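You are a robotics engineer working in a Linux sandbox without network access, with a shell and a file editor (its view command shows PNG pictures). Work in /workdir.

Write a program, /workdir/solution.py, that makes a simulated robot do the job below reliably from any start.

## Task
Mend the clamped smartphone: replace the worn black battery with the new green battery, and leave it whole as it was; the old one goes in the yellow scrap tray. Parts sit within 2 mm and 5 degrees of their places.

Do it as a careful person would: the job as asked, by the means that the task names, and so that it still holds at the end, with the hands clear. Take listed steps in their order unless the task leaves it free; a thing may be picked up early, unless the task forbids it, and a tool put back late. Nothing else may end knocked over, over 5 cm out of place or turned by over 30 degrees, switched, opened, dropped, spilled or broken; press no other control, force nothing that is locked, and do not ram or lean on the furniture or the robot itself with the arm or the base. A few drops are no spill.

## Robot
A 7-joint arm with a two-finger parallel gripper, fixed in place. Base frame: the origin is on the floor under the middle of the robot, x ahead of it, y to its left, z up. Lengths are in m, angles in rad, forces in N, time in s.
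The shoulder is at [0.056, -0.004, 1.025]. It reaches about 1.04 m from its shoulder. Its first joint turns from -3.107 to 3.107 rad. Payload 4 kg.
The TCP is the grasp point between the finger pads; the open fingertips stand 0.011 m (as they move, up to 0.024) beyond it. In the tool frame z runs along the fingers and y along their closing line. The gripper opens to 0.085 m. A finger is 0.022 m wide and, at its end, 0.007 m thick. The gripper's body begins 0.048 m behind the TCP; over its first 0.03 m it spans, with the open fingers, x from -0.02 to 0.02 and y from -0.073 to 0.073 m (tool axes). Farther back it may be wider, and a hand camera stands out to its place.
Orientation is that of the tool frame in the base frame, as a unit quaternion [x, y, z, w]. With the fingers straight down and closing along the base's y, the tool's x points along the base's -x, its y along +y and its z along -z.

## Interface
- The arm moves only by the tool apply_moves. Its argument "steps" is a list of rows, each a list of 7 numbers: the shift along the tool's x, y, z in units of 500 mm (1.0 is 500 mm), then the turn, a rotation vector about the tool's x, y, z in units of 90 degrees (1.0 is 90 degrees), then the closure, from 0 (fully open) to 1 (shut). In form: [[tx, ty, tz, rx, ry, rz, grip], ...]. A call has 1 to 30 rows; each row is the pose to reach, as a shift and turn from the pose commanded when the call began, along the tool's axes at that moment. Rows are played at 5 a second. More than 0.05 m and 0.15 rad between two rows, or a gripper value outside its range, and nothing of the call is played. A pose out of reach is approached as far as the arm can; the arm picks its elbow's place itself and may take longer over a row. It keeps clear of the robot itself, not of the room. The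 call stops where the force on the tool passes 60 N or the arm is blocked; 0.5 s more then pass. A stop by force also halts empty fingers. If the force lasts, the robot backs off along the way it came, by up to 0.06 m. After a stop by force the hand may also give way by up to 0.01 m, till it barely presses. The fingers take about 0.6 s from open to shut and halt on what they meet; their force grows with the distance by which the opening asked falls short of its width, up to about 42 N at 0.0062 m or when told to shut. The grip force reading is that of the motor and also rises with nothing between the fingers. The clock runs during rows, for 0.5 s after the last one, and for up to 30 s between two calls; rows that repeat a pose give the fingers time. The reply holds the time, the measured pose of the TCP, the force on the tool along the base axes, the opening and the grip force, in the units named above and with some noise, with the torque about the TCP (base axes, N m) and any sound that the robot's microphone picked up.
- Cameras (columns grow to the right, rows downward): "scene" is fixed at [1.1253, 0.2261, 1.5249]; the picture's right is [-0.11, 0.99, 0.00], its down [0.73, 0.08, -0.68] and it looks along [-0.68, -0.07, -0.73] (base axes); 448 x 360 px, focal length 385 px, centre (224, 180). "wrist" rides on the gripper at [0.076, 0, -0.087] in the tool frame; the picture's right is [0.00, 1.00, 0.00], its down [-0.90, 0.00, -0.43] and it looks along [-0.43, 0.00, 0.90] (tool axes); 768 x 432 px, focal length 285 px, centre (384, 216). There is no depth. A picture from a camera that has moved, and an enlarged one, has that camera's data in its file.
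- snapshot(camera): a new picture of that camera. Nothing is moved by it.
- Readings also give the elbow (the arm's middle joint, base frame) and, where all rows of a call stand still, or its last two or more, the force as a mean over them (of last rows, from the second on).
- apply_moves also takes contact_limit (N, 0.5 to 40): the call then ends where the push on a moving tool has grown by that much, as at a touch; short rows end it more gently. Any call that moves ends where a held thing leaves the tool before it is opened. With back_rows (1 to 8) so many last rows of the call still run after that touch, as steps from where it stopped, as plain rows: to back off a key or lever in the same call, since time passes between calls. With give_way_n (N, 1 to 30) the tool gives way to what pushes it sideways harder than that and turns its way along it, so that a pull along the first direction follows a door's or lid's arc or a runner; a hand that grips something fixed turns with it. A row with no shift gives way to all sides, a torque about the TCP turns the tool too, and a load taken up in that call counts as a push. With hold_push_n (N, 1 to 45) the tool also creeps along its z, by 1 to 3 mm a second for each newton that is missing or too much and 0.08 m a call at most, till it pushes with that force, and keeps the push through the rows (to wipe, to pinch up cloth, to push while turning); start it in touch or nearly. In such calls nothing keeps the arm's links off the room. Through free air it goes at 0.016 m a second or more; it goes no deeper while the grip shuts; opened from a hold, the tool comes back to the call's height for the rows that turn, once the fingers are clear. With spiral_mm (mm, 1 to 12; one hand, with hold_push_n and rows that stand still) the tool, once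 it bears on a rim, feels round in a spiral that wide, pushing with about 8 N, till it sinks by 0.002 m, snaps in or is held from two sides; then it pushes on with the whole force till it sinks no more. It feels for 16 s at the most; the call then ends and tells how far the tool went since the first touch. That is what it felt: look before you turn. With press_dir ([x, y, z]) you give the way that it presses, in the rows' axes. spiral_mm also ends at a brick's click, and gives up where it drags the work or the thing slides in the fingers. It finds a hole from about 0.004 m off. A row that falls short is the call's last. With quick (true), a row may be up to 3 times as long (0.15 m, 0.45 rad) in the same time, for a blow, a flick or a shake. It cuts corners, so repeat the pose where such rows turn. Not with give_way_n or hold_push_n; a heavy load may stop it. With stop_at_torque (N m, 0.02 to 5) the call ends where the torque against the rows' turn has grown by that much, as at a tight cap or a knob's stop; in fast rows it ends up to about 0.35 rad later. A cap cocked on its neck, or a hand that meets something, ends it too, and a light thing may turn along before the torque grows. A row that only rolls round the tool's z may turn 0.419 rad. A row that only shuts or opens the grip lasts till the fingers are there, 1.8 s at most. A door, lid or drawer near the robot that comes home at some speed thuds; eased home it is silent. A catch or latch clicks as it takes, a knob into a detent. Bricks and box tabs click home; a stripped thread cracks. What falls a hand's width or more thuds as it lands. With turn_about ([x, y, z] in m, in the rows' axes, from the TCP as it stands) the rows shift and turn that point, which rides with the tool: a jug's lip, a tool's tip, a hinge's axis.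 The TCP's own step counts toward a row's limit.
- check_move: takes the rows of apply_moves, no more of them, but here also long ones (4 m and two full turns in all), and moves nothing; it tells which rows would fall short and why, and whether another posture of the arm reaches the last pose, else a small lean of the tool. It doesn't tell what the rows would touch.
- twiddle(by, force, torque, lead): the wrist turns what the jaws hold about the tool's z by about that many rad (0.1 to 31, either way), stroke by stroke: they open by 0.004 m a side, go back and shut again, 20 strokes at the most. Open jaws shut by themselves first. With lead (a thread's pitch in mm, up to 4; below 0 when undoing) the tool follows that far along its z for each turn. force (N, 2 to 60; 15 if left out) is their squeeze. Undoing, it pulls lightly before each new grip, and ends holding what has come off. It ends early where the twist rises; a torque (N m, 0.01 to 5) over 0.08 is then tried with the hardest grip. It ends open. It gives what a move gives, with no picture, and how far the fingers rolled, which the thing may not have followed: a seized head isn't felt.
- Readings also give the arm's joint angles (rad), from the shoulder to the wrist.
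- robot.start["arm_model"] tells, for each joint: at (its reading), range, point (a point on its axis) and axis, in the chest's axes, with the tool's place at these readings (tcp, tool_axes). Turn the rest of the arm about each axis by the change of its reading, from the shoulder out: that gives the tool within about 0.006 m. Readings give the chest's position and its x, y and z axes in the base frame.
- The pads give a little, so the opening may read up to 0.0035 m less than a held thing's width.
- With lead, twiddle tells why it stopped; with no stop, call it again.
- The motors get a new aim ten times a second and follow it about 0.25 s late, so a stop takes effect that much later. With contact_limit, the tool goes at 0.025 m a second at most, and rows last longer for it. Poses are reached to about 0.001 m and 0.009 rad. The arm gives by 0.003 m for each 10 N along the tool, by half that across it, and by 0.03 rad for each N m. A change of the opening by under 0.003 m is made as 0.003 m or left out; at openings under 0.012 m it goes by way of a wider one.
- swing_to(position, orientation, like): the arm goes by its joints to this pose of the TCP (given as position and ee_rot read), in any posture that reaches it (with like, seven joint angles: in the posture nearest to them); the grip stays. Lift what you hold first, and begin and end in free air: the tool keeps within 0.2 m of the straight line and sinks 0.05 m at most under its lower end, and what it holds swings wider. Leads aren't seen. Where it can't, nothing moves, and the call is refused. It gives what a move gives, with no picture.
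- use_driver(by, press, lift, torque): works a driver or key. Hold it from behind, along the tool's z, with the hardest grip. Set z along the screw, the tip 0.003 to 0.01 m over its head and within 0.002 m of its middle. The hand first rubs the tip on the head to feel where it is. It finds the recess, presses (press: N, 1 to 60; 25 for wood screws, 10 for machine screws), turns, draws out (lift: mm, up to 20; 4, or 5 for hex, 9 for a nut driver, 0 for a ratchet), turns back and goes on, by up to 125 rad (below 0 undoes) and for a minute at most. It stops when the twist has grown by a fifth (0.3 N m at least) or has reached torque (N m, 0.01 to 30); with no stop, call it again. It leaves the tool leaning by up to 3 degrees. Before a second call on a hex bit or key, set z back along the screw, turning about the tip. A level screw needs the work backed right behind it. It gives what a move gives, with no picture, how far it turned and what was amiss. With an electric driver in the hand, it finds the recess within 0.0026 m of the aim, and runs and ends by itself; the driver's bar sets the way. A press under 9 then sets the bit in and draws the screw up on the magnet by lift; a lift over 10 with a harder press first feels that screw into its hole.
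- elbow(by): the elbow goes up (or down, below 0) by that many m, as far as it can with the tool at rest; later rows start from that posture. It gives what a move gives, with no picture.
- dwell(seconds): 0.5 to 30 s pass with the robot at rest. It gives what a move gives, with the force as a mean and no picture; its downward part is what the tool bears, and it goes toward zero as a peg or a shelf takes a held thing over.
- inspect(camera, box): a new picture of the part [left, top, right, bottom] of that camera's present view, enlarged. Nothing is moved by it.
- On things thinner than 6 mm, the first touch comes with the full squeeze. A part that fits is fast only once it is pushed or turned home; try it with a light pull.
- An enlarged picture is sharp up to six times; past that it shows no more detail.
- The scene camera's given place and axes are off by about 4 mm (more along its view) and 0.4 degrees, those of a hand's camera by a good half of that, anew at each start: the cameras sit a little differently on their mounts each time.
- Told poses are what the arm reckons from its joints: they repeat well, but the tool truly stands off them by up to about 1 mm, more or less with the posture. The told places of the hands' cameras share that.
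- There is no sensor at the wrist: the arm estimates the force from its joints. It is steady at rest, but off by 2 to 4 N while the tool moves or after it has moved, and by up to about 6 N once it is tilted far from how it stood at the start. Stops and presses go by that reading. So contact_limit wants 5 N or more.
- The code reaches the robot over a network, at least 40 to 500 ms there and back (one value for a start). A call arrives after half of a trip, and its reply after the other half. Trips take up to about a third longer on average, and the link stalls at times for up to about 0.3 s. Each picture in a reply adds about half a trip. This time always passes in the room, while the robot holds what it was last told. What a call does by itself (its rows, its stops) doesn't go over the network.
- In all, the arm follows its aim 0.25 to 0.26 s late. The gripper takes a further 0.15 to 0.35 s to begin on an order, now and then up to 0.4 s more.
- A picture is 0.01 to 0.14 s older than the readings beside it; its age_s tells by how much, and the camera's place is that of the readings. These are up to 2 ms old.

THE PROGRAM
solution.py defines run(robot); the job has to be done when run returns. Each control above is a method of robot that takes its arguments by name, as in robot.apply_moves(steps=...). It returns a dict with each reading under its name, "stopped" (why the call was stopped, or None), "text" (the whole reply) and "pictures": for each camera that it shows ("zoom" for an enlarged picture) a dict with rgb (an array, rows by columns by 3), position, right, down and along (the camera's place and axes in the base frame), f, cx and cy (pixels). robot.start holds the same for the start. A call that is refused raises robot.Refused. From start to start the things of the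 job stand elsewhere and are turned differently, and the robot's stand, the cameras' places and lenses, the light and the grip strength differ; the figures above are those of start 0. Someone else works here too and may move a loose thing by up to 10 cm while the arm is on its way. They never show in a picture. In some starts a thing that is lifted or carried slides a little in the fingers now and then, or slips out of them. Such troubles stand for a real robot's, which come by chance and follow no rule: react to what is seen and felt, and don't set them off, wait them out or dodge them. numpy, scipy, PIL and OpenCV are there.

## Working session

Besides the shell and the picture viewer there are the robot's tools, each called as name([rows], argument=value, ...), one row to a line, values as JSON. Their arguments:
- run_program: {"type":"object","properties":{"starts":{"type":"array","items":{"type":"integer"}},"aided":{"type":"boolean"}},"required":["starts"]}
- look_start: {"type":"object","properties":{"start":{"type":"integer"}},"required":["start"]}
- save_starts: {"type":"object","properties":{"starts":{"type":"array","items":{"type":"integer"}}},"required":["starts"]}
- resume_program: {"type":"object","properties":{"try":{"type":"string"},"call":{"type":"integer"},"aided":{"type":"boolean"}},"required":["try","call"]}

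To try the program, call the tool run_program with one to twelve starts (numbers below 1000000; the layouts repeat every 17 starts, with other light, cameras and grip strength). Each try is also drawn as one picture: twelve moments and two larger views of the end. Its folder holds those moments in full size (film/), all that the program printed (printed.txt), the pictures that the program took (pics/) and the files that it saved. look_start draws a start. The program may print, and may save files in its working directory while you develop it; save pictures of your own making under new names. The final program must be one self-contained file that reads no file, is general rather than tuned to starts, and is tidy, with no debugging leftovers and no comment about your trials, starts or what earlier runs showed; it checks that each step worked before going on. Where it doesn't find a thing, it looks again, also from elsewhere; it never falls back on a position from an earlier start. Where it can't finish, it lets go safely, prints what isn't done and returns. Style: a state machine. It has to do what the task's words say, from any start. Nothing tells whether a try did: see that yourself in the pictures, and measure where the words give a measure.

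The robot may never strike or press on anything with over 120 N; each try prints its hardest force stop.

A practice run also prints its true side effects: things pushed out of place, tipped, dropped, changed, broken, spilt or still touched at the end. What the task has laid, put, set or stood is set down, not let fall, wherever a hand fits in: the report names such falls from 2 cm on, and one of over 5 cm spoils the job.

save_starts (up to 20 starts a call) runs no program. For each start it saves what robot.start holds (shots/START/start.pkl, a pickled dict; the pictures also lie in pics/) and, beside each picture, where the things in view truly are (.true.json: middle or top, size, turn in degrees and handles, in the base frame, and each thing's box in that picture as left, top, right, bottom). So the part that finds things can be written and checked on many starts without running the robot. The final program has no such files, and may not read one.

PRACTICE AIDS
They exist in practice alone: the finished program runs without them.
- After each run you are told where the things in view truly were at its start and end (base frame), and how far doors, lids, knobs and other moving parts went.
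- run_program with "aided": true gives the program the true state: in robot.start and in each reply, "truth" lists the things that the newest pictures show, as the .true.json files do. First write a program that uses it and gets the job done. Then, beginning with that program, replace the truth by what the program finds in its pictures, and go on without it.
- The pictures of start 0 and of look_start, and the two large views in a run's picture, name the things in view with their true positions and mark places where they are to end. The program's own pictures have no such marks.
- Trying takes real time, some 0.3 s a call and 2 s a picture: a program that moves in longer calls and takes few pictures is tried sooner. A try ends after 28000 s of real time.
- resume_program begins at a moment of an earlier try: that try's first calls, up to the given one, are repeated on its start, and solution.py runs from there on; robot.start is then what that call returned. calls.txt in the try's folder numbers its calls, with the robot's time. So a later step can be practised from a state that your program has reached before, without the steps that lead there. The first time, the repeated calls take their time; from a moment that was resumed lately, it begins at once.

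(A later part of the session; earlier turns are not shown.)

```bash
cd /workdir; cat src/c_vision.py
```

```text
# ---------------------------------------------------------------- seeing

HUES = {'orange': (0, 14, 34, 44, 0.35, 0.55), 'yellow': (24, 33, 54, 68, 0.45, 0.6),
        'green': (70, 95, 145, 170, 0.15, 0.35), 'blue': (203, 213, 240, 260, 0.12, 0.3)}

ROUGH_FIT, GOOD_FIT, SURE_FIT, PERFECT_FIT = 0.42, 0.58, 0.75, 0.93     # shares of the outlines that match

# How far a pose may be off its guess: x, y, z in mm, then the turns about them in rad.
LOOSE = (10, 10, 10, 0.3, 0.3, 0.3)
UPRIGHT = (10, 10, 10, 0.001, 0.001, 0.3)
LEVEL = (10, 10, 0.05, 0.001, 0.001, 0.3)
RESTING = (10, 10, 0.4, 0.01, 0.01, 0.3)
HELD = (5, 0.7, 5, 0.02, 0.1, 0.02)
HELD_BY_KNOB = (5, 0.7, 5, 0.02, 0.1, 0.1)
MOUNT = (2.5, 2.5, 4, 0.005, 0.005, 0.005)

# The planes on which a thing is sought that leans on something.
SLOPES = [pose(turn=(tilt * np.cos(way), tilt * np.sin(way), 0))
          for tilt, way in product((0.4, 0.8), np.arange(8) * np.pi / 4)]


def likeness(rgb, colour):
    """How well each pixel fits a named colour, from 0 to 1."""
    hue, saturation, value = np.moveaxis(cv2.cvtColor(rgb, cv2.COLOR_RGB2HSV), -1, 0)
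    saturation = saturation * value / (value + 15)
    if colour in HUES:
        a, b, c, d, pale, full = HUES[colour]
        return ramp(hue, a, b) * ramp(hue, d, c) * ramp(saturation, pale, full)
    plain, bright = ramp(saturation, 0.42, 0.2), ramp(np.log(value + 1), 3.5, 5.4)
    return plain * {'light': bright, 'dark': 1 - bright, 'plain': 1}[colour]


class View:
    """A picture with its camera. `mount` is the correction of the camera's told pose."""

    def __init__(self, picture, mount=None, tool=None, opening=0.0):
        self.rgb = np.asarray(picture['rgb'], np.float32)
        self.focal = picture['f']
        self.centre = np.array([picture['cx'], picture['cy']])
        axes = np.stack([picture[key] for key in ('right', 'down', 'along')], 1)
        self.told = pose(1000 * np.array(picture['position']), Rotation.from_matrix(axes).as_rotvec())
        self.camera = self.told if mount is None else self.told @ mount
        self.tool, self.opening = tool, opening

    def project(self, points):
        local = apply(np.linalg.inv(self.camera), points)
        return self.centre + self.focal * local[..., :2] / np.maximum(local[..., 2:], 1)

    def pixel_size(self, point):
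        return max(apply(np.linalg.inv(self.camera), point)[2], 1) / self.focal

    def sample(self, points, spacing):
        """Colours at a grid of points, smoothed to suit their spacing."""
        blur = 0.4 * spacing / self.pixel_size(points.reshape(-1, 3).mean(0))
        rgb = cv2.GaussianBlur(self.rgb, (0, 0), blur) if blur > 0.5 else self.rgb
        pixels = (self.project(points) - 0.5).astype(np.float32)
        return cv2.remap(rgb, pixels, None, cv2.INTER_LINEAR, borderMode=cv2.BORDER_REPLICATE)

    def match(self, points, spacing, colour):
        """How well a grid of points is seen to have a colour."""
        return (likeness(self.sample(points, spacing), colour) * self.shows(points)).astype(np.float32)

    def shows(self, points):
        """Which points are in the picture and not behind the hand."""
        pixels = self.project(points)
        seen = ((pixels > 2) & (pixels < np.array(self.rgb.shape[1::-1]) - 2)).all(-1)
        if self.tool is None:
            return seen
        to_tool = np.linalg.inv(self.tool)
        eye = apply(to_tool, self.camera[:3, 3])
        ray = apply(to_tool, points) - eye
        for x in (13, 0, -13):
            share = np.minimum((eye[0] - x) / np.maximum(-ray[..., 0], 1e-6), 1)
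            px, py, pz = np.moveaxis(eye + share[..., None] * ray, -1, 0)
            span = self.opening / 2 + 10 + 1.1 * (fingertip(self.opening) - pz)
            finger = (pz < fingertip(self.opening) + 2) & (abs(py) > self.opening / 2 - 1.5) & (abs(py) < span)
            seen &= ~((px < 13.5) & (finger | (pz < -32)))
        return seen


def candidates(thing, view, centre, reach, count, slopes=(np.eye(4),)):
    """Likely poses of a thing within `reach` of `centre`, lying on one of the `slopes` through that point."""
    cell = max(0.9, max(thing.size) / 55)
    margin = round(np.hypot(*thing.size[:2]) / 2 / cell) + 4
    axis = np.arange(-round(reach / cell) - margin, round(reach / cell) + margin + 1) * cell
    grid = np.stack([*np.meshgrid(axis, axis), np.zeros((len(axis),) * 2)], -1)
    planes = [moved(slope, centre) for slope in slopes]
    maps = [[view.match(apply(plane, grid + UP * patch.top), cell, patch.colour) for patch in thing.patches]
            for plane in planes]
    kx, ky = np.meshgrid(*[np.arange(-margin, margin + 1) * cell] * 2)
    found = []
    for yaw in np.radians(np.arange(0, 360, 7.5)):
        x, y = kx * np.cos(yaw) + ky * np.sin(yaw), ky * np.cos(yaw) - kx * np.sin(yaw)
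        kernels = []
        for k, patch in enumerate(thing.patches):
            inside, distance = thing.bare(k, x, y), patch.distance(x, y)
            around = (distance > 0) & (distance < 3 * cell)
            kernels.append((inside / inside.sum() - 0.6 * around / around.sum()).astype(np.float32))
        for plane, matches in zip(planes, maps):
            score = np.prod([0.05 + np.maximum(cv2.matchTemplate(match, kernel, cv2.TM_CCORR), 0)
                             for match, kernel in zip(matches, kernels)], axis=0)
            row, column = np.unravel_index(score.argmax(), score.shape)
            found.append((score.max() ** (1 / len(kernels)), plane @ flat(*grid[row + margin, column + margin], yaw)))
    best = []
    for score, place in sorted(found, key=lambda entry: -entry[0]):
        if score > 0.25 and len(best) < count and not any(alike(place, other, 10, 0.2) for other in best):
            best.append(place)
    return best


def body_match(thing, place, view):
    """How well the face of a thing at `place` shows its main colour."""
    body = thing.patches[0]
    x, y = np.meshgrid(*(np.linspace(-0.4, 0.4, 12) * side for side in (body.length, body.width)))
    points = apply(place, np.stack([x + body.x, y, np.full(x.shape, body.top)], -1))
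    seen = thing.bare(0, x + body.x, y) & view.shows(points)
    return view.match(points, 1, body.colour)[seen].sum() / max(seen.sum(), 1)


def alike(a, b, distance, angle):
    gap = between(a, b)
    return np.linalg.norm(gap[:3, 3]) < distance and np.linalg.norm(turn_of(gap)) < angle


def edge_strength(profiles, colour, side):
    """How clearly a colour ends at each place of these profiles, judged from `side` samples each way."""
    def halves(values):
        windows = np.lib.stride_tricks.sliding_window_view(values, 2 * side + 1, 1)
        return windows[..., :side].mean(-1), windows[..., -side:].mean(-1)

    match, value = likeness(profiles, colour), profiles.max(-1) + 1
    if colour in HUES:      # a deep shadow beside a thing takes on its hue
        match *= ramp(value / ((value * match).max(1, keepdims=True) + 1), 0.3, 0.55)
    inner, outer = halves(match)
    if colour != 'dark':
        return inner - outer
    contrast = abs(np.subtract(*halves(np.log(profiles + 10)))).max(-1)     # dark also ends on other greys
    return np.maximum(inner - outer, 0.6 * ramp(inner, 0.1, 0.35) * np.tanh(4 * contrast))


def find_edges(thing, place, view, reach):
    """Search across each outline of a thing at `place` for the edge of its colour.

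    Gives the model points, the planes through the camera that hold the edges found (in the
    camera's axes), each point's share of its outline, and the number of outlines in view.
    """
    side, steps = 3, 8
    step = max(reach / steps, 0.7 * view.pixel_size(place[:3, 3]))
    offsets = np.arange(-steps - side, steps + side + 1) * step
    middle = offsets[side:-side]
    preference = (1 - 0.3 * (middle / middle[-1]) ** 2) * (abs(middle) < reach + step)
    eye = apply(np.linalg.inv(place), view.camera[:3, 3])
    points, planes, shares, shown = [], [], [], 0
    for patch in thing.patches:
        xy, normal = patch.outline(int(14 + (patch.length + patch.width) / 2))
        facing = ((eye[:2] - xy) * normal).sum(1) > 0
        point = np.c_[xy, np.where(facing, patch.foot or 0, patch.top)]
        across = np.c_[normal, np.zeros(len(xy))] @ place[:3, :3].T
        along = np.cross(place[:3, 2], across)
        line = apply(place, point)[:, None] + offsets[:, None] * across[:, None]
        strip = view.sample(np.concatenate([line + shift * along[:, None] for shift in (-0.6, 0, 0.6)], 1), step)
        profiles = strip.reshape(len(xy), 3, -1, 3).mean(1)
        strength = edge_strength(profiles, patch.colour, side)
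        rows, best = np.arange(len(xy)), (strength * preference).argmax(1)
        colours = profiles[rows[:, None], best[:, None] + np.arange(2 * side + 1)]
        contrast = colours[:, 0] - colours[:, -1]
        share = np.einsum('nkc,nc->nk', colours - colours[:, -1:], contrast)
        share = np.clip(share / ((contrast ** 2).sum(1, keepdims=True) + 1e-6), 0, 1)
        edge = line[rows, best] + ((share.sum(1) - 0.5) * step)[:, None] * across
        plane = np.cross(edge - view.camera[:3, 3], along) @ view.camera[:3, :3]
        seen = view.shows(apply(place, point)) & view.shows(edge) & ~(facing & (patch.foot is None))
        good = seen & (strength[rows, best] > 0.2)
        points.append(point[good])
        planes.append(plane[good] / np.linalg.norm(plane[good], axis=1, keepdims=True))
        shares.append(np.full(good.sum(), 1 / max(seen.sum(), len(xy) / 3)))
        shown += min(1, 3 * seen.mean())
    return np.vstack(points), np.vstack(planes), np.concatenate(shares), shown


class Fit(NamedTuple):
    place: np.ndarray
    quality: float      # the share of the outlines in view that was matched
    mount: np.ndarray   # the correction of the camera's mount


def fit(thing, guess, views, slack, reach=4.0, mount_slack=None, sightings=None):
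    """Fit a thing's outlines to the views, starting from `guess`, or from its pose in each (`sightings`).

    `slack` is how far the pose may be off in each of its six ways (mm, rad). With `mount_slack`
    the camera's mount is fitted too. Each view but the last may be a little off its told place.
    """
    spread = np.array([*slack, *[0.3] * (3 * len(views) - 3), *(mount_slack or ())], float)
    state = np.zeros(len(spread))
    views = [copy(view) for view in views]
    told = [view.camera for view in views]

    def unpack(x):
        mount = pose(x[-6:-3], x[-3:]) if mount_slack else np.eye(4)
        shifts = [*x[6:3 + 3 * len(views)].reshape(-1, 3), np.zeros(3)]
        return guess @ pose(x[:3], x[3:6]), [moved(camera @ mount, shift) for camera, shift in zip(told, shifts)], mount

    def misfit(x):
        place, cameras, _ = unpack(x)
        return np.concatenate([(apply(between(camera, place), points) * planes).sum(1)
                               for camera, (points, planes, *_) in zip(cameras, edges)])

    for scope in (reach, reach, reach / 2, 1.5, 1.0, 0.8):
        places, sightings = sightings or [unpack(state)[0]] * len(views), None
        edges = [find_edges(thing, place, view, scope) for place, view in zip(places, views)]
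        for _ in range(4):
            error = misfit(state)
            slope = np.stack([(misfit(state + 1e-4 * unit) - error) / 1e-4 for unit in np.eye(len(state))], 1)
            weight = 4 / (1 + (error / (0.3 * scope)) ** 2) ** 2
            normal = slope.T @ (weight[:, None] * slope) + np.diag(spread ** -2)
            state -= np.linalg.solve(normal, slope.T @ (weight * error) + state / spread ** 2)
        for view, camera in zip(views, unpack(state)[1]):
            view.camera = camera
    blur = max(0.4, 0.6 * views[0].pixel_size(guess[:3, 3]))
    matched = np.concatenate([shares for _, _, shares, _ in edges])[abs(misfit(state)) < blur].sum()
    quality = matched / max(0.8 * len(thing.patches), sum(shown for *_, shown in edges))
    place, _, mount = unpack(state)
    return Fit(place, quality * ramp(body_match(thing, place, views[-1]), 0.1, 0.28), mount)


def best_fit(thing, guesses, views, slack, enough=PERFECT_FIT):
    """The best fit from any of the guesses, or the first one that is good enough."""
    best = Fit(None, 0.0, None)
    for guess in guesses:
        rough = fit(thing, guess, views[-1:], slack, 5)
        best = max(best, fit(thing, rough.place, views, slack, 3), key=lambda result: result.quality)
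        if best.quality > enough:
            break
    return best


def recognise(thing, views, centres, reach, expected=(), enough=PERFECT_FIT):
    """The best fit of a thing as it is expected, or level within `reach` of a centre, or leaning there."""
    count = 24 if thing is PLATE and expected else 3        # its coil looks alike at all turns
    level = [guess for centre in centres for guess in candidates(thing, views[-1], centre, reach, count)]
    best = best_fit(thing, [*expected, *level], views, LEVEL if thing is TRAY else LOOSE, enough)
    if best.quality < SURE_FIT and thing is not TRAY:
        leaning = candidates(thing, views[-1], np.mean(centres, axis=0), reach + 10, 8, SLOPES)
        best = max(best, best_fit(thing, leaning, views, LOOSE, enough), key=lambda result: result.quality)
    return best
```

```bash
cd /workdir; cat src/d_arm.py src/e_grasp.py
```

```text
# ---------------------------------------------------------------- moving

FULL_OPENING = 85.0
SQUEEZE = 8.0                       # opening asked below a thing's width for the full grip force
RELEASE = 7.0                       # how far the fingers open to let go
TOUCH = 6.0                         # N
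DOWN = pose(turn=(0, np.pi, 0))     # the tool over a thing: fingers down, closing across it


class Mishap(Exception):
    """A step went wrong; the job can go on after a new look."""


class Arm:
    """Moves the tool to poses in the base frame."""

    def __init__(self, robot):
        self.robot, self.reply = robot, robot.start
        self.aim, self.opening = self.tool, FULL_OPENING
        self.held_width = None
        self.sounds = ''
        model = robot.start['arm_model']
        points = 1000 * np.array(model['point'])
        self.shoulder = points[1] + 1000 * np.array(robot.start['chest position'])
        self.span = np.linalg.norm(np.diff(points[[1, 3, 5]], axis=0), axis=1).sum()
        self.hand_length = np.linalg.norm(1000 * np.array(model['tcp']) - points[5])

    @property
    def tool(self):
        return pose(1000 * np.array(self.reply['position']), Rotation.from_quat(self.reply['ee_rot']).as_rotvec())

    @property
    def width(self):
        return 1000 * self.reply['width']

    @property
    def force(self):
        return np.array(self.reply['contact_force'])

    def holding(self):
        return self.held_width is not None and self.width > self.held_width - SQUEEZE / 2

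    def overreach(self, target):
        """How far the wrist would lie outside the arm's reach (below 0: inside)."""
        return np.linalg.norm(apply(target, (0, 0, -self.hand_length)) - self.shoulder) - self.span + 10

    def leaned(self, target):
        """`target`, leaned outward about the TCP as far as is needed to reach it."""
        axis = np.cross(target[:3, 3] - self.shoulder, UP)
        for _ in range(40):
            if self.overreach(target) < 0:
                break
            target = target @ pose(turn=0.01 * axis / np.linalg.norm(axis) @ target[:3, :3])
        return target

    def bearing(self, tool):
        x, y = tool[:2, 3] - self.shoulder[:2]
        return np.arctan2(y, x)

    def facing(self, bearing, distance, height):
        """A pose round the shoulder, fingers down, with the hand camera on its right."""
        return moved(flat(0, 0, height, bearing) @ flat(distance, 0, 0, ACROSS) @ DOWN, self.shoulder)

    def straighten(self):
        """Take the posture in which every joint has room both ways: elbow up, over the line to the hand."""
        bearing = float(self.bearing(self.aim))
        for distance in (400, 480, 330):
            target = self.facing(bearing, distance, 70)
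            try:
                self.reply = self.robot.swing_to(position=(target[:3, 3] / 1000).tolist(),
                                                 orientation=Rotation.from_matrix(target[:3, :3]).as_quat().tolist(),
                                                 like=[bearing, 0.3, 0.0, 1.4, 0.0, 1.4, np.pi / 2])
            except self.robot.Refused:
                continue
            self.aim = self.tool
            return

    def swing(self, target):
        """The turn about the vertical that leads to `target`, and the last joint's angle there."""
        now = self.reply['joint angles'][6]
        carried = wrap(self.bearing(target) - self.bearing(self.aim))
        then = wrap(now + yaw_of(target) - yaw_of(self.aim) - carried)
        return then - now + carried, then

    def reaches(self, target):
        return self.overreach(target) < 0 and abs(self.swing(target)[1]) < 2.7

    def play(self, poses, **options):
        """Run one call through these poses. False if it ended short of the last one."""
        steps = [between(self.aim, target) for target in poses]
        closure = float(np.clip(1 - self.opening / FULL_OPENING, 0, 1))
        rows = [[*map(float, step[:3, 3] / 500), *map(float, turn_of(step) / (np.pi / 2)), closure] for step in steps]
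        self.reply = self.robot.apply_moves(steps=rows, **options)
        text, stop = self.reply['text'], self.reply['stopped'] or ''
        self.sounds += ' '.join(line for line in text.splitlines() if line.startswith('heard'))
        if 'out of reach' in text:
            self.aim = self.tool
            raise Mishap('a place is out of reach')
        if "row's line" in text:
            line = poses[-1][:3, 3] - self.aim[:3, 3]
            got = (self.tool[:3, 3] - self.aim[:3, 3]) @ line / max(line @ line, 1e-9)
            self.aim = moved(self.aim, got * line)
        else:
            self.aim = self.tool if stop else poses[-1]
            error = between(self.aim, self.tool)
            if np.linalg.norm(error[:3, 3]) < 2 and len(poses) > 1 and not options:
                self.aim = self.aim @ pose(0.3 * error[:3, 3], 0.3 * turn_of(error))     # the reckoning drifts
        if self.held_width and not self.holding():
            raise Mishap('it slipped out of the fingers')
        if stop and 'left the tool' not in stop and 'contact_limit' not in options:
            raise Mishap('the hand met something')
        return not stop

    def path(self, start, target, count):
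        """`count` poses along the straight way, turning the way that the last joint allows."""
        swing = self.swing(target)[0]
        rest = turn_of(between(pose(turn=swing * UP) @ start, target))
        poses = []
        for share in np.arange(1, count + 1) / count:
            poses.append(pose(turn=share * swing * UP) @ start @ pose(turn=share * rest))
            poses[-1][:3, 3] = (1 - share) * start[:3, 3] + share * target[:3, 3]
        return poses

    def move(self, target, stride=40.0, touch=False):
        """Go straight to `target`. With `touch`, stop at a contact and give False."""
        options = {'contact_limit': TOUCH} if touch else {}
        target = self.leaned(target)
        for _ in range(12):
            turn = abs(self.swing(target)[0]) + np.arccos(min(1, self.aim[:3, 2] @ target[:3, 2]))
            count = int(max(np.linalg.norm(target[:3, 3] - self.aim[:3, 3]) / stride, turn / 0.13)) + 1
            poses = self.path(self.aim, target, count)[:min(30, int(1.8 * count / max(turn, 0.01)))]
            if self.play(poses, **options):
                if len(poses) == count:
                    return True
            elif 'left the tool' not in self.reply['stopped']:
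                return False
        raise Mishap('the arm does not get there')

    def shift(self, vector, **options):
        return self.move(moved(self.aim, vector), **options)

    def travel(self, target, height, stride=40.0):
        """Go to `target` with the TCP no lower than `height` on the way."""
        if self.aim[2, 3] < height - 2:
            self.shift(UP * (height - self.aim[2, 3]), stride=stride)
        self.move(moved(target, UP * max(0, height - target[2, 3])), stride)
        if target[2, 3] < height:
            self.move(target, stride)

    def set_opening(self, opening):
        self.opening = float(np.clip(opening, 0, FULL_OPENING))
        self.play([self.aim])

    def level(self, height):
        """Bring the TCP to a height more exactly than one move does, unless something bears it up."""
        for _ in range(5):
            error = height - self.tool[2, 3]
            borne = self.tool[2, 3] - self.aim[2, 3]
            if borne > 1.8:
                self.shift(UP * borne)
            if borne > 1.8 or abs(error) < 0.3:
                break
            self.shift(UP * 0.8 * error)

    def lower(self, target, overshoot):
        """Come down onto `target` by touch. Gives how far above it the tool stopped."""
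        for _ in range(4):
            before = self.tool[2, 3]
            free = self.move(moved(target, -UP * overshoot), stride=2, touch=True)
            gap = self.tool[2, 3] - target[2, 3]
            if free or gap < 2.5 or before - self.tool[2, 3] < 1:    # an early touch has to be felt twice
                break
        if free and overshoot:
            self.shift(UP * (self.tool[2, 3] - self.aim[2, 3]))
        return gap

    def settle(self):
        self.reply = self.robot.dwell(seconds=0.5)

    def release(self):
        self.held_width = None
        self.set_opening(self.width + RELEASE)


class Eyes:
    """Takes pictures, and keeps the correction of the hand camera's mount."""

    def __init__(self, robot, arm):
        self.robot, self.arm = robot, arm
        self.mount = np.eye(4)
        self.blank = robot.start['pictures']['wrist']
        self.in_tool = between(arm.tool, View(self.blank).told)

    def view(self, reply, name):
        return View(reply['pictures'][name], self.mount, self.arm.tool, self.arm.width)

    def wide(self):
        return self.view(self.robot.snapshot(camera='wrist'), 'wrist')

    def scene(self):
        return View(self.robot.snapshot(camera='scene')['pictures']['scene'])

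    def close(self, thing, place, margin):
        """An enlarged picture of a thing and `margin` around it."""
        self.arm.settle()
        lens = View(self.blank)
        lens.camera = self.arm.tool @ self.in_tool @ self.mount
        pixels = lens.project(apply(place, thing.corners() + np.sign(thing.corners()) * (margin, margin, 0)))
        frame = np.array(lens.rgb.shape[1::-1])
        size = frame * np.clip((np.ptp(pixels, axis=0) / frame).max(), 1 / 6, 1)
        corner = np.clip((pixels.min(0) + pixels.max(0) - size) / 2, 0, frame - size)
        box = [int(round(value)) for value in (*corner, *(corner + size))]
        return self.view(self.robot.inspect(camera='wrist', box=box), 'zoom')


# ---------------------------------------------------------------- choosing a grip

PAD_WIDTH, TIP_THICKNESS = 22.0, 7.8
PUSH_LAG = 2.0                                                          # lost to the rounded tip and to play
SQUARE = [(0, 0, 0)]                                                    # turns of the hand against a thing
TWISTED = [(0, 0, twist) for twist in (-0.24, -0.12, 0.12, 0.24)]
LEANED = list(product((-0.12, -0.06, 0, 0.06, 0.12), np.linspace(-0.55, 0.55, 11), [0]))
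PUSHING_HANDS = ((0, 0), (84, 0), (84, 0.14), (45, 0), (45, 0.2))      # opening and roll

# A finger's underside from its pad outward: distance from the pad's face, height over the tip, half width.
FINGER = ((0, 0, 12), (2.6, 0, 12), (5.2, 0, 12), (7.8, 0, 12), (10.4, 5.4, 12), (13, 5.4, 12), (14.5, 8.5, 12),
          (16, 11, 12), (18.5, 19, 14), (21, 24, 14), (24, 29, 14), (27, 33, 14), (30, 38, 14))


@dataclass
class Grasp:
    tool: np.ndarray
    width: float        # of the thing
    span: float         # the opening at which the fingers touch it; wider where they are twisted against it
    opening: float
    score: float = 0.0


@dataclass
class Push:
    tool: np.ndarray    # at its beginning
    opening: float
    way: np.ndarray
    score: float        # above 0 if the thing can be gripped afterwards


def surface(thing, place, points):
    """Height of a thing's top over each point; far below where it isn't."""
    x, y, _ = apply(np.linalg.inv(place), np.c_[points[:, :2], np.full(len(points), place[2, 3])]).T
    top = np.max([np.where(patch.distance(x, y) < 0, patch.top, -1000) for patch in thing.patches], axis=0)
    if thing is TRAY:
        top = np.where(TRAY.patches[0].distance(x, y) < -TRAY_WALL, TRAY_FLOOR, top)
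    return apply(place, np.c_[x, y, top])[:, 2]


def terrain(station, places):
    """A function that gives the height of the station, or of what lies on it, under points."""
    def ground(points):
        heights = [surface(thing, place, points) + 1 for thing, place in places.items()]
        return np.max([np.maximum(surface(STATION, station, points), station[2, 3] - 2), *heights], axis=0)
    return ground


def finger_points(*openings):
    """The undersides of both fingers at these openings, in the tool's frame."""
    return np.array([(x * half, side * (opening / 2 + out), fingertip(opening) - height)
                     for opening, (out, height, half) in product(openings, FINGER)
                     for x, side in product(np.linspace(-1, 1, 11), (-1, 1))])


def plain_grasp(thing, place):
    """The grip with which a part goes into the phone and comes out of it."""
    width = thing.handle.width
    x, tip = thing.hold
    return Grasp(place @ pose((x, 0, tip + fingertip(width))) @ DOWN, width, width, width + 8)


def grasps(thing, place, ground, arm, turns):
    """All grips on a loose thing that are in reach and for which the fingers find room over `ground`.

    They differ in the side that is gripped, the room left before closing, the place along that side,
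    the skew of the hand against a sloping thing, and its further turn: twisted, the hand may fit where
    it wouldn't otherwise, and leaned it reaches farther, but only the pads' edges or corners hold then.
    """
    handle, top = thing.handle, thing.size[2]
    depth = top - thing.hold[1]
    for quarter, room, (roll, pitch, twist) in product(range(4), (8, 5.5, 3.5), turns):
        across, along = (handle.length, handle.width) if quarter % 2 else (handle.width, handle.length)
        span = across / np.cos(twist) + PAD_WIDTH * np.tan(abs(twist)) + top * abs(roll)
        if span + room > FULL_OPENING - 1:
            continue
        fingers = finger_points(*np.linspace(across + 1, span + room, 3))
        base = place @ flat(handle.x, 0, 0, quarter * np.pi / 2)
        upright = flat(*base[:3, 3], yaw_of(base))
        slope = turn_of(between(upright, base))[0]
        skews = [skew for skew in (0, 0.05, 0.1, 0.2) if skew < abs(slope) - 0.015] + [abs(slope)]
        home = (thing.hold[0] - handle.x) * np.cos(quarter * np.pi / 2)
        sideways = 0 if thing.knob else along / 2 - 3
        for offset, skew in product({home, *np.linspace(-sideways, sideways, 25)}, skews):
            middle = base @ pose((offset, 0, top / 2))
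            tool = upright @ pose(turn=(slope - np.sign(slope) * skew, 0, 0)) @ pose(turn=(roll, pitch, twist)) @ DOWN
            tool[:3, 3] = middle[:3, 3]
            edges = apply(between(tool, middle), [(0, side * across / 2, top / 2) for side in (-1, 1)])[:, 2]
            tool = tool @ pose((0, 0, edges.max() + depth - fingertip(span)))
            if not arm.reaches(tool) or abs(offset) + 25 * abs(pitch) > along / 2:
                continue
            points = apply(tool, fingers)
            lift = max(0, (ground(points) + 0.6 - points[:, 2]).max() / abs(tool[2, 2]))
            overlap = depth - lift + 10 * np.tan(abs(pitch))
            if overlap > min(2.7, top - 1):
                score = (min(overlap, 3.6) + 0.1 * room - 0.03 * abs(offset - home) - (0, 1.1, 1.2, 0.9)[quarter]
                         - 3 * (skew + abs(roll) + abs(pitch) + abs(twist)) - (1.2 if skew > 0.11 else 0))
                yield Grasp(tool @ pose((0, 0, -lift)), across, span, span + room, score)


def plan_grasp(thing, place, ground, arm, failed=()):
    """The best grip on a loose thing, or None. Grips like the `failed` ones come last."""
    far = arm.overreach(flat(*place[:2, 3], place[2, 3] + 25) @ DOWN) > -10
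    for repeats, turns in product((0, 1) if failed else (0,), (SQUARE, LEANED if far else TWISTED)):
        for grasp in sorted(grasps(thing, place, ground, arm, turns), key=lambda grasp: -grasp.score):
            if sum(alike(grasp.tool, tool, 9, 0.1) for tool in failed) <= repeats:
                return grasp
    return None


def settled(thing, place, ground):
    """The pose in which a thing comes to rest on the ground under `place`."""
    points = apply(place, thing.underside(-1))
    levers = np.c_[np.ones(len(points)), points[:, :2] - place[:2, 3]]
    height, along_x, along_y = linprog((1, 0, 0), -levers, -ground(points), bounds=(None, None)).x
    return pose((*place[:2, 3], height), np.arctan((along_y, -along_x, 0))) @ flat(0, 0, 0, yaw_of(place))


def pushes(thing, place, ground, arm, quarter, distance):
    """All ways to push a thing along one of its axes with the back of a finger.

    The other finger is shut against that one, or trails it, raised by a roll of the hand.
    """
    base = place @ flat(0, 0, 0, quarter * np.pi / 2)
    heading = flat(0, 0, 0, yaw_of(base))
    length, width = thing.size[quarter % 2], thing.size[1 - quarter % 2]
    for aside, (opening, roll), gap in product((0, -0.2, 0.2, -0.35, 0.35), PUSHING_HANDS, (1.5, 4, 8)):
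        tip = apply(base, (-length / 2, aside * width, 0)) - gap * heading[:3, 0]
        to_tool = pose((-opening / 2 - TIP_THICKNESS, 0, fingertip(opening)), np.pi / 2 * UP) @ DOWN
        tool = moved(heading, tip) @ pose(turn=(0, roll, 0)) @ to_tool
        way = (distance + gap + PUSH_LAG) * heading[:3, 0]
        points = apply(tool, finger_points(opening))
        swept = np.vstack([points + share * way for share in np.linspace(0, 1, int(distance / 3) + 3)])
        rise = max(0.3, (ground(swept) + 0.6 - swept[:, 2]).max())
        clear = rise < 2.4 and (surface(thing, place, points) < points[:, 2] + rise).all()
        if clear and arm.reaches(tool) and arm.reaches(moved(tool, way)):
            veer = max(0, abs(aside) * width - 9) * distance     # pushed off its middle, it turns away
            yield Push(moved(tool, UP * rise), opening, way, -0.004 * veer)


def plan_push(thing, place, ground, fixture, arm):
    """The best push that takes a hemmed-in thing to where it can be gripped, or None.

    `fixture` is the part of the ground that can't yield.
    """
    best = None
    for distance, quarter in product((6, 11, 17, 24, 32, 45), range(4)):
        end = moved(place, flat(0, 0, 0, yaw_of(place) + quarter * np.pi / 2)[:3, 0] * distance)
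        under = apply(end, thing.underside(-2))
        push = next(pushes(thing, place, ground, arm, quarter, distance), None)
        if push is None or (fixture(under) > under[:, 2] + 2.5).any():
            continue
        shoves = (ground(under) > under[:, 2] + 3).any()
        grasp = plan_grasp(thing, end if shoves else settled(thing, end, ground), ground, arm)
        push.score += (max(grasp.score, 3) if grasp else 0) - 0.02 * distance - 1.5 * shoves
        best = max(best or push, push, key=lambda choice: choice.score)
        if best.score > 3:
            break
    return best
```

```bash
cd /workdir; cat src/f_job.py
```

```text
# ---------------------------------------------------------------- the job

class State(Enum):
    SURVEY = auto()     # find the phone, calibrate the hand camera
    LOCATE = auto()     # look at the part of the present step; the step is done if it is where it belongs
    GRASP = auto()
    NUDGE = auto()      # push a hemmed-in part to where the fingers find room
    LIFT = auto()
    LAY = auto()        # set the part down on a rest or in the tray
    INSERT = auto()
    PRESS = auto()
    ADVANCE = auto()
    RECOVER = auto()
    GIVE_UP = auto()
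    END = auto()


class Goal(Enum):
    ASIDE = 'taken off and laid aside'
    TRAY = 'put in the scrap tray'
    SEAT = 'pressed home in the phone'


STEPS = ((COVER, Goal.ASIDE), (PLATE, Goal.ASIDE), (CONNECTOR, Goal.ASIDE), (WORN, Goal.TRAY),
         (FRESH, Goal.SEAT), (CONNECTOR, Goal.SEAT), (PLATE, Goal.SEAT), (COVER, Goal.SEAT), (WORN, Goal.TRAY))

LOOKS_PER_STEP = 16
FREE_HEIGHT = 95.0      # of the empty hand's TCP over the mat
LOW_THINGS = 20.0       # height up to which loose things may stand anywhere on the mat
CLEARANCE = 7.0         # under a carried part
MOST_SLANT = 0.3        # rad, of the hand when it sets a part down
PRESS_FORCE = 49.0      # N
TIP_CHANGES = (0, -0.5, 0.5, -1.0, 1.0)     # of the fingertips' height, from one try at a seated part to the next


@dataclass
class Progress:
    """What is known about the present step."""
    looks: int = 0
    mishaps: int = 0
    presses: int = 0
    snapped: bool = False
    doubted: bool = False       # the last look before a grasp called it off
    failed_grasps: list = field(default_factory=list)


def station_under(cover):
    return flat(*cover[:2, 3], cover[2, 3] - COVER.seat[2], yaw_of(cover))


class Job:
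    def __init__(self, robot):
        self.arm = Arm(robot)
        self.eyes = Eyes(robot, self.arm)
        self.station = None
        self.places = {}        # where each thing was last seen or left
        self.seats = {}         # the pose of each seat in the phone, as seen from the grip on its part
        self.grip = None        # the held part's pose in the tool's frame
        self.steps = list(STEPS)
        self.now = Progress()

    @property
    def part(self):
        return self.steps[0][0]

    @property
    def goal(self):
        return self.steps[0][1]

    def run(self):
        state = State.SURVEY
        while state is not State.END:
            try:
                state = getattr(self, state.name.lower())()
            except Mishap as mishap:
                print(f'{self.part.name}: {mishap}')
                self.now.mishaps += 1
                state = State.RECOVER if self.now.mishaps < 2 * LOOKS_PER_STEP else State.END

    # -------- where things belong

    def over_mat(self, height):
        return self.station[2, 3] + height

    def seat(self, thing):
        return self.station @ pose(thing.seat)

    def in_seat(self, thing, place, distance=2.5):
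        return alike(self.seat(thing), place, distance, 0.09)

    def on_phone(self, thing, place):
        x, y, _ = apply(between(self.station, place), thing.corners()).T
        return x.min() < 90 and x.max() > -90 and y.min() < 40 and y.max() > -40

    def on_rest(self, thing, place):
        return any(alike(self.station @ flat(*rest), place, 8, 0.25) for rest in RESTS[thing])

    def in_tray(self, place):
        x, y, z = apply(between(self.places[TRAY], place), WORN.corners()).T
        return TRAY.patches[0].distance(x, y).max() < 0 and z.max() < TRAY.size[2]

    def fixture(self, points):
        """The height of the bare station under points."""
        return terrain(self.station, {})(points)

    def ground(self, without=None):
        """The terrain without a thing; by default, without the present part."""
        others = {thing: place for thing, place in self.places.items() if thing is not (without or self.part)}
        return terrain(self.station, others)

    def may_wait(self):
        """A part that lies hemmed in beside the phone can be left for a later step, when there is more room."""
        place = self.places[self.part]
        if self.goal is Goal.SEAT or len(self.steps) == 1 or FRESH not in self.places or self.on_phone(self.part, place):
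            return False
        return self.goal is Goal.ASIDE or bool(plan_grasp(FRESH, self.places[FRESH], self.ground(FRESH), self.arm))

    # -------- looking

    def vantage(self, place, height, aside=0.0, turn=0.0):
        """The tool's pose over a place, or as near to it as the arm reaches."""
        tool = flat(*place[:2, 3], place[2, 3] + height, yaw_of(self.station)) @ pose((0, aside, 0), turn * UP) @ DOWN
        tool[2, 3] = max(tool[2, 3], self.over_mat(FREE_HEIGHT))
        while self.arm.overreach(tool) > -2:
            tool = moved(tool, 0.01 * (self.arm.shoulder - tool[:3, 3]) * (1, 1, 0))
        return tool

    def hover(self, tool):
        """Take the hand up, open it and bring it to a vantage."""
        if self.arm.aim[2, 3] < self.over_mat(FREE_HEIGHT) - 2:
            self.arm.shift(UP * (self.over_mat(FREE_HEIGHT) - self.arm.aim[2, 3]))
        self.arm.opening = FULL_OPENING
        self.arm.move(tool)

    def spot(self, thing, centre, reach, heights):
        """A thing's rough pose from one wide view, or None."""
        centres = [np.r_[centre[:2], height] for height in heights]
        place, quality, _ = recognise(thing, [self.eyes.wide()], centres, reach, enough=SURE_FIT)
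        return place if quality > ROUGH_FIT else None

    def measure(self, thing, near):
        """A thing's exact pose from two close views, if it lies near where it is expected."""
        for _ in range(2):
            views = []
            for aside in (-50, 0):
                self.hover(self.vantage(near, 90) @ pose((0, aside, 0)))
                views.append(self.eyes.close(thing, near, 18))
            place, quality, _ = recognise(thing, views, [near[:3, 3]], 20, [near])
            if quality < ROUGH_FIT or (quality > GOOD_FIT and alike(place, near, 10, np.pi)):
                break
            near = place
        if quality < GOOD_FIT:
            return None
        resting = settled(thing, place, self.fixture)
        if thing is not TRAY and alike(resting, place, 2.5, 0.04):
            place = fit(thing, resting, views, RESTING, 2).place
        if thing.symmetric and place[:3, 0] @ self.station[:3, 0] < 0:
            return place @ pose(turn=np.pi * UP)
        return place

    def find(self, thing):
        """Look for a thing where it was, then all over the station."""
        last = self.places.get(thing)
        place = None if last is None else self.measure(thing, last)
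        heights = [self.over_mat(height) for height in ((0,) if thing is TRAY else (3, 28))]
        spots = [apply(self.station, (x, y, 0)) for y in (0, 90) for x in (200, 0, -200)]
        for spot in spots if last is None else [last[:3, 3], *spots]:
            if place is not None:
                break
            self.hover(self.vantage(flat(*spot[:2], self.over_mat(0)), (150, 190)[self.now.looks % 2]))
            rough = self.spot(thing, spot, 170, heights)
            place = None if rough is None else self.measure(thing, rough)
        if place is None:
            raise Mishap(f'no sight of the {thing.name}')
        self.places[thing] = place
        return place

    def check_neighbours(self, place):
        """Look again at the loose things round a place; a fallen part may have shifted them."""
        for thing, last in self.places.items():
            near = np.linalg.norm((last - place)[:2, 3]) < (max(thing.size) + max(self.part.size)) / 2 + 20
            if near and thing is not self.part and not self.on_phone(thing, last):
                seen = self.measure(thing, last)
                self.places[thing] = last if seen is None else seen

    def still_lies_at(self, place):
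        seen, quality, _ = fit(self.part, place, [self.eyes.close(self.part, place, 8)], RESTING, 2)
        return quality > GOOD_FIT and alike(seen, place, 2.5, 0.06)

    def see_held(self):
        """Measure how the part sits in the fingers. False if that isn't clear."""
        part = self.part
        view = self.eyes.close(part, self.arm.tool @ self.grip, 8)
        square = alike(self.square_grip(), self.grip, 1000, 0.06)
        slack = LOOSE if not square else HELD_BY_KNOB if part is COVER else HELD
        guesses = [view.tool @ pose((slide, 0, 0)) @ self.grip @ pose(turn=(0, pitch, 0))
                   for pitch, slide in product((0, -0.25, 0.25), (0, -6, 6, -12, 12))]
        place, quality, _ = best_fit(part, guesses, [view], slack, 0.7)
        if quality > GOOD_FIT:
            self.grip = between(view.tool, place)
        return quality > GOOD_FIT

    def square_grip(self):
        return np.linalg.inv(plain_grasp(self.part, np.eye(4)).tool)

    def grip_suits_seat(self):
        square = self.square_grip()
        turn = np.abs(turn_of(square @ np.linalg.inv(self.grip)))
        x, _, z = np.abs(np.linalg.inv(self.grip) - np.linalg.inv(square))[:3, 3]
        return (x < self.part.leeway[0] and z < self.part.leeway[1]
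                and turn[:2].max() < 0.06 and turn[2] < (0.6 if self.part is COVER else 0.06))

    def carry(self, end):
        """Take the tool with its part to `end`, only as high as the way there needs."""
        load = np.vstack([apply(self.grip, self.part.underside(3)), finger_points(self.arm.width)])
        ground, height = self.ground(), 0
        for tool in self.arm.path(self.arm.aim, end, 40):
            points = apply(tool, load)
            rise = (np.maximum(ground(points), self.over_mat(LOW_THINGS)) - points[:, 2]).max()
            height = max(height, tool[2, 3] + rise + CLEARANCE)
        self.arm.travel(end, height, stride=25)

    def tool_for(self, place):
        """The tool's pose when the held part touches down at `place`: not too slanted, but leaned if far out."""
        slanted = place @ np.linalg.inv(self.grip)
        righting = np.cross(slanted[:3, 2], -UP) * max(0, 1 - MOST_SLANT / max(tilt_of(slanted), 1e-6))
        tool = pose(place[:3, 3], righting) @ moved(slanted, -place[:3, 3])
        tool = self.arm.leaned(tool)
        return moved(tool, UP * (place[2, 3] - apply(tool @ self.grip, self.part.corners())[:, 2].min()))

    # -------- states

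    def survey(self):
        self.now.looks += 1
        for cover in self.search_phone():
            if self.calibrate(cover):
                self.places = {thing: self.seat(thing) for thing in (COVER, PLATE, CONNECTOR, WORN)}
                return State.LOCATE
        raise Mishap('no sight of the phone')

    def search_phone(self):
        """Rough poses of the cover: where the fixed camera shows something like it, then all over the bench."""
        arm = self.arm
        ahead = arm.shoulder + (450, 0, -240)
        likely = candidates(COVER, self.eyes.scene(), ahead, 650, 3)
        sweep = [arm.facing(bearing, 600, 0) for bearing in (0.7, 0.1, 1.3, -0.5, -1.1)]
        arm.straighten()
        for place in likely + sweep:
            tool = arm.facing(arm.bearing(place), min(560, np.linalg.norm(place[:2, 3] - arm.shoulder[:2])), -20)
            arm.travel(tool, tool[2, 3])
            cover = self.spot(COVER, place[:3, 3], 200, ahead[2] + np.array([0, -50, 50]))
            if cover is not None:
                yield cover

    def calibrate(self, cover):
        """Fix the station and the camera's mount by five views of the cover and a touch on its knob."""
        arm, eyes = self.arm, self.eyes
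        views, sightings = [], []
        for along, aside, height, turn in ((0, 0, 170, 0), (-20, -20, 85, ACROSS), (60, -20, 85, ACROSS),
                                           (20, -70, 85, 0), (10, 20, 85, 0)):
            self.station = station_under(cover)
            self.hover(self.vantage(cover @ pose((along, 0, 0)), height, aside, turn))
            views.append(eyes.close(COVER, cover, 14))
            guesses = [cover, *candidates(COVER, views[-1], cover[:3, 3], 25, 2)]
            sightings.append(best_fit(COVER, guesses, views[-1:], LOOSE))
            if sightings[-1].quality < GOOD_FIT:
                return False
            cover = sightings[0].place
        places, qualities, _ = zip(*sightings)
        cover, quality, mount = fit(COVER, self.seat(COVER), views, UPRIGHT, 8, MOUNT, places)
        if quality < 0.85 * np.mean(qualities):
            return False
        knob = cover @ pose((COVER.hold[0], 0, COVER.size[2] + fingertip(0))) @ DOWN
        arm.opening = 0
        arm.move(moved(knob, UP * 18))
        arm.set_opening(0)
        gap = arm.lower(knob, 18)
        arm.shift(UP * 30)
        if abs(gap) > 15:
            return False
        cover, _, mount = fit(COVER, moved(cover, UP * gap), views, LEVEL, 8, MOUNT, places)
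        self.station, eyes.mount = station_under(cover), mount
        return True

    def locate(self):
        part, goal = self.steps[0]
        self.now.looks += 1
        for thing in (TRAY, FRESH):
            if thing not in self.places or (thing is TRAY and goal is Goal.TRAY):
                self.find(thing)
        place = self.find(part)
        if goal is Goal.ASIDE and self.on_rest(part, place):
            return State.ADVANCE
        if goal is Goal.TRAY and self.in_tray(place):
            return State.ADVANCE
        seated = goal is Goal.SEAT and self.in_seat(part, place)
        if seated and self.now.snapped:
            return State.ADVANCE
        if self.now.looks > LOOKS_PER_STEP:
            return State.GIVE_UP
        if seated:
            if self.now.presses % 3 < 2:
                return State.PRESS
            self.now.presses += 1
        if self.now.looks > 1:
            self.check_neighbours(place)
        return State.GRASP

    def grasp(self):
        arm, part, place = self.arm, self.part, self.places[self.part]
        seated = self.in_seat(part, place)
        if seated:
            place = flat(*place[:2, 3], self.seat(part)[2, 3], yaw_of(self.station))
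            grasp = plain_grasp(part, place)
            target = moved(grasp.tool, UP * TIP_CHANGES[len(self.now.failed_grasps) % len(TIP_CHANGES)])
        else:
            grasp = plan_grasp(part, place, self.ground(), arm, self.now.failed_grasps)
            if grasp is None:
                return State.NUDGE
            target = grasp.tool
        arm.opening = grasp.opening
        arm.travel(target @ pose((0, 0, -LOW_THINGS)), self.over_mat(FREE_HEIGHT - 15))
        arm.set_opening(grasp.opening)
        self.now.doubted = not (seated or self.now.doubted or self.still_lies_at(place))
        if self.now.doubted:
            raise Mishap('it no longer seems to lie where it was seen')
        self.now.failed_grasps.append(target)
        if arm.lower(moved(target, 0.5 * (arm.aim[:3, 3] - arm.tool[:3, 3])), 0) < 2.5:
            arm.level(target[2, 3])
        if arm.tool[2, 3] - target[2, 3] > 1.2:
            raise Mishap('the fingers came down on something')
        arm.set_opening(grasp.span - 2)
        arm.set_opening(grasp.width - SQUEEZE)
        if not grasp.width - 1.8 < arm.width < grasp.span + 1.8:
            raise Mishap('the fingers did not close on it')
        arm.held_width = min(arm.width, grasp.width)
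        self.grip = between(arm.tool, place)
        self.grip[1, 3] = between(grasp.tool, place)[1, 3]      # the fingers centre it
        if seated and part.seat not in self.seats:
            seen = self.see_held()
            self.seats[part.seat] = arm.tool @ self.grip if seen else self.seat(part)
        return State.LIFT

    def nudge(self):
        arm = self.arm
        push = plan_push(self.part, self.places[self.part], self.ground(), self.fixture, arm)
        self.now.failed_grasps.clear()
        if (push is None or push.score < 0) and self.may_wait():
            return State.ADVANCE
        if push is None:
            raise Mishap('the fingers find no room round it')
        arm.opening = push.opening
        arm.travel(moved(push.tool, UP * 20), self.over_mat(FREE_HEIGHT - 15))
        arm.set_opening(push.opening)
        if arm.lower(moved(push.tool, 0.5 * (arm.aim[:3, 3] - arm.tool[:3, 3])), 0) > 1.5:
            raise Mishap('the fingers came down on something')
        arm.shift(push.way, stride=2, touch=True)
        arm.shift(-push.way / np.linalg.norm(push.way))
        arm.shift(UP * 30, stride=10)
        return State.LOCATE

    def lift(self):
        arm, start = self.arm, self.arm.aim
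        give = 32 if self.in_seat(self.part, self.places[self.part]) else 7     # the arm yields about 0.6 mm/N
        while arm.tool[2, 3] - start[2, 3] < 4.5:
            if arm.aim[2, 3] - arm.tool[2, 3] > give:
                arm.move(start, stride=4)
                arm.release()
                raise Mishap('it does not come loose')
            arm.shift(UP * 6, stride=2)
        self.now.failed_grasps.clear()
        clear = self.see_held()
        if self.goal is Goal.SEAT and clear and self.grip_suits_seat():
            return State.INSERT
        return State.LAY

    def lay(self):
        """Set the part down in the tray or on the first free rest where nothing is in the way."""
        tray = [self.places[TRAY] @ pose((0, 0, TRAY_FLOOR))] if self.goal is Goal.TRAY else []
        for place in tray + self.free_rests()[:3]:
            if self.touch_down(place):
                break
        else:
            self.arm.lower(moved(self.arm.aim, UP * -60), 0)
        return self.let_go(State.LOCATE)

    def free_rests(self):
        """The part's rests on which nothing else lies; those with room for the fingers come first."""
        def covered(points):
            return (ground(points) > np.maximum(self.fixture(points), points[:, 2] - 1)).any()

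        def usable(place):
            tools = self.tool_for(place), plain_grasp(self.part, place).tool
            return all(map(self.arm.reaches, tools)) and not covered(apply(place, self.part.underside(3)))

        def cramped(place):
            fingers = apply(self.tool_for(place), finger_points(self.arm.width + RELEASE))
            return covered(fingers), covered(apply(place, self.part.underside(12)))

        ground = self.ground()
        places = [self.station @ flat(x, y, z, yaw + turn)      # askew only where the wrist's range asks for it
                  for turn in (0, -0.45, 0.45) for x, y, z, yaw in RESTS[self.part]]
        return sorted(filter(usable, places), key=cramped)

    def touch_down(self, place):
        """Carry the part to a place and lower it. If it lands too high, lift it again and give False."""
        arm = self.arm
        self.carry(moved(self.tool_for(place), UP * (max(0, self.over_mat(LOW_THINGS) - place[2, 3]) + CLEARANCE)))
        self.see_held()
        tool, height = self.tool_for(place), arm.aim[2, 3]
        arm.move(moved(tool, UP * (height - tool[2, 3])))
        if arm.lower(tool, 8) < 4:
            return True
        arm.shift(UP * (height - arm.aim[2, 3]), stride=10)
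        return False

    def let_go(self, then):
        self.places[self.part] = self.arm.tool @ self.grip
        self.arm.release()
        self.arm.shift(UP * 20, stride=10)
        return then

    def insert(self):
        arm, part = self.arm, self.part
        seat = self.seats.get(part.seat, self.seat(part))
        self.carry(moved(seat @ np.linalg.inv(self.grip), UP * 13))
        for offset in ((0, 0), (0, 0), (-0.8, 0), (0.8, 0), (0, 0.8), (0, -0.8)):
            if not self.see_held() or not self.grip_suits_seat():
                return State.LAY
            tool = seat @ pose((*offset, 0)) @ np.linalg.inv(self.grip)
            for gap in (11, 9, 7):
                arm.move(moved(tool, UP * gap), stride=1)
            arm.sounds = ''
            if arm.lower(tool, 6) < 2.2:
                return self.let_go(State.PRESS)
            arm.shift(UP * (tool[2, 3] + 11 - arm.aim[2, 3]), stride=4)
        return State.LAY

    def press(self):
        arm, part = self.arm, self.part
        self.now.presses += 1
        top = self.seat(part) @ pose((COVER.hold[0] if part is COVER else 0, 0, part.size[2] + fingertip(0))) @ DOWN
        arm.opening = 0
        arm.travel(moved(top, UP * 12), top[2, 3] + 12)
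        arm.set_opening(0)
        if arm.lower(top, 6) > 3:
            raise Mishap('it stands too high to be pressed')

        def home():
            return 'snap' in arm.sounds if part.snaps else arm.force[2] > 18 and arm.tool[2, 3] < top[2, 3] + 0.45

        while not home() and arm.force[2] < PRESS_FORCE and arm.tool[2, 3] - arm.aim[2, 3] < 36:
            arm.shift(np.r_[0.1 * arm.force[:2], -3], stride=1)
        self.now.snapped = home()
        arm.move(top, stride=8)
        arm.shift(UP * 20)
        return State.LOCATE

    def advance(self):
        self.steps.pop(0)
        self.now, self.arm.sounds = Progress(), ''
        return State.LOCATE if self.steps else State.END

    def recover(self):
        """After a mishap: a part that is still held goes to a rest, an empty hand backs off."""
        carrying = self.arm.holding() and not self.in_seat(self.part, self.arm.tool @ self.grip)
        if carrying and self.now.mishaps < LOOKS_PER_STEP:
            return State.LAY
        self.leave()
        if not self.places:
            return State.SURVEY if self.now.looks < 3 else State.END
        return State.LOCATE if self.now.looks <= LOOKS_PER_STEP else State.GIVE_UP

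    def give_up(self):
        return State.ADVANCE if self.may_wait() else State.END

    def leave(self):
        """Set down what is held, and take the hand clear."""
        arm = self.arm
        if arm.holding():
            arm.lower(moved(arm.aim, UP * -60), 0)
        if arm.held_width:
            place = arm.tool @ self.grip
            self.places[self.part] = moved(place, UP * (self.ground()(place[None, :3, 3])[0] - place[2, 3]))
        if arm.opening < arm.width - 1 or arm.held_width:
            arm.release()
        arm.shift(UP * 30, stride=10)


def run(robot):
    job = Job(robot)
    try:
        job.run()
    except robot.Refused as refusal:
        print(f'The robot refused a call: {refusal}')
    try:
        job.leave()
        job.arm.shift(UP * 40)
    except (Mishap, robot.Refused) as trouble:
        print(f'The hand could not be taken clear: {trouble}')
    for part, goal in dict.fromkeys(job.steps):
        print(f'Not done: the {part.name} is not {goal.value}.')
    if not job.steps:
        print('Done: the new battery is in, the phone is whole, the worn battery is in the scrap tray.')
```

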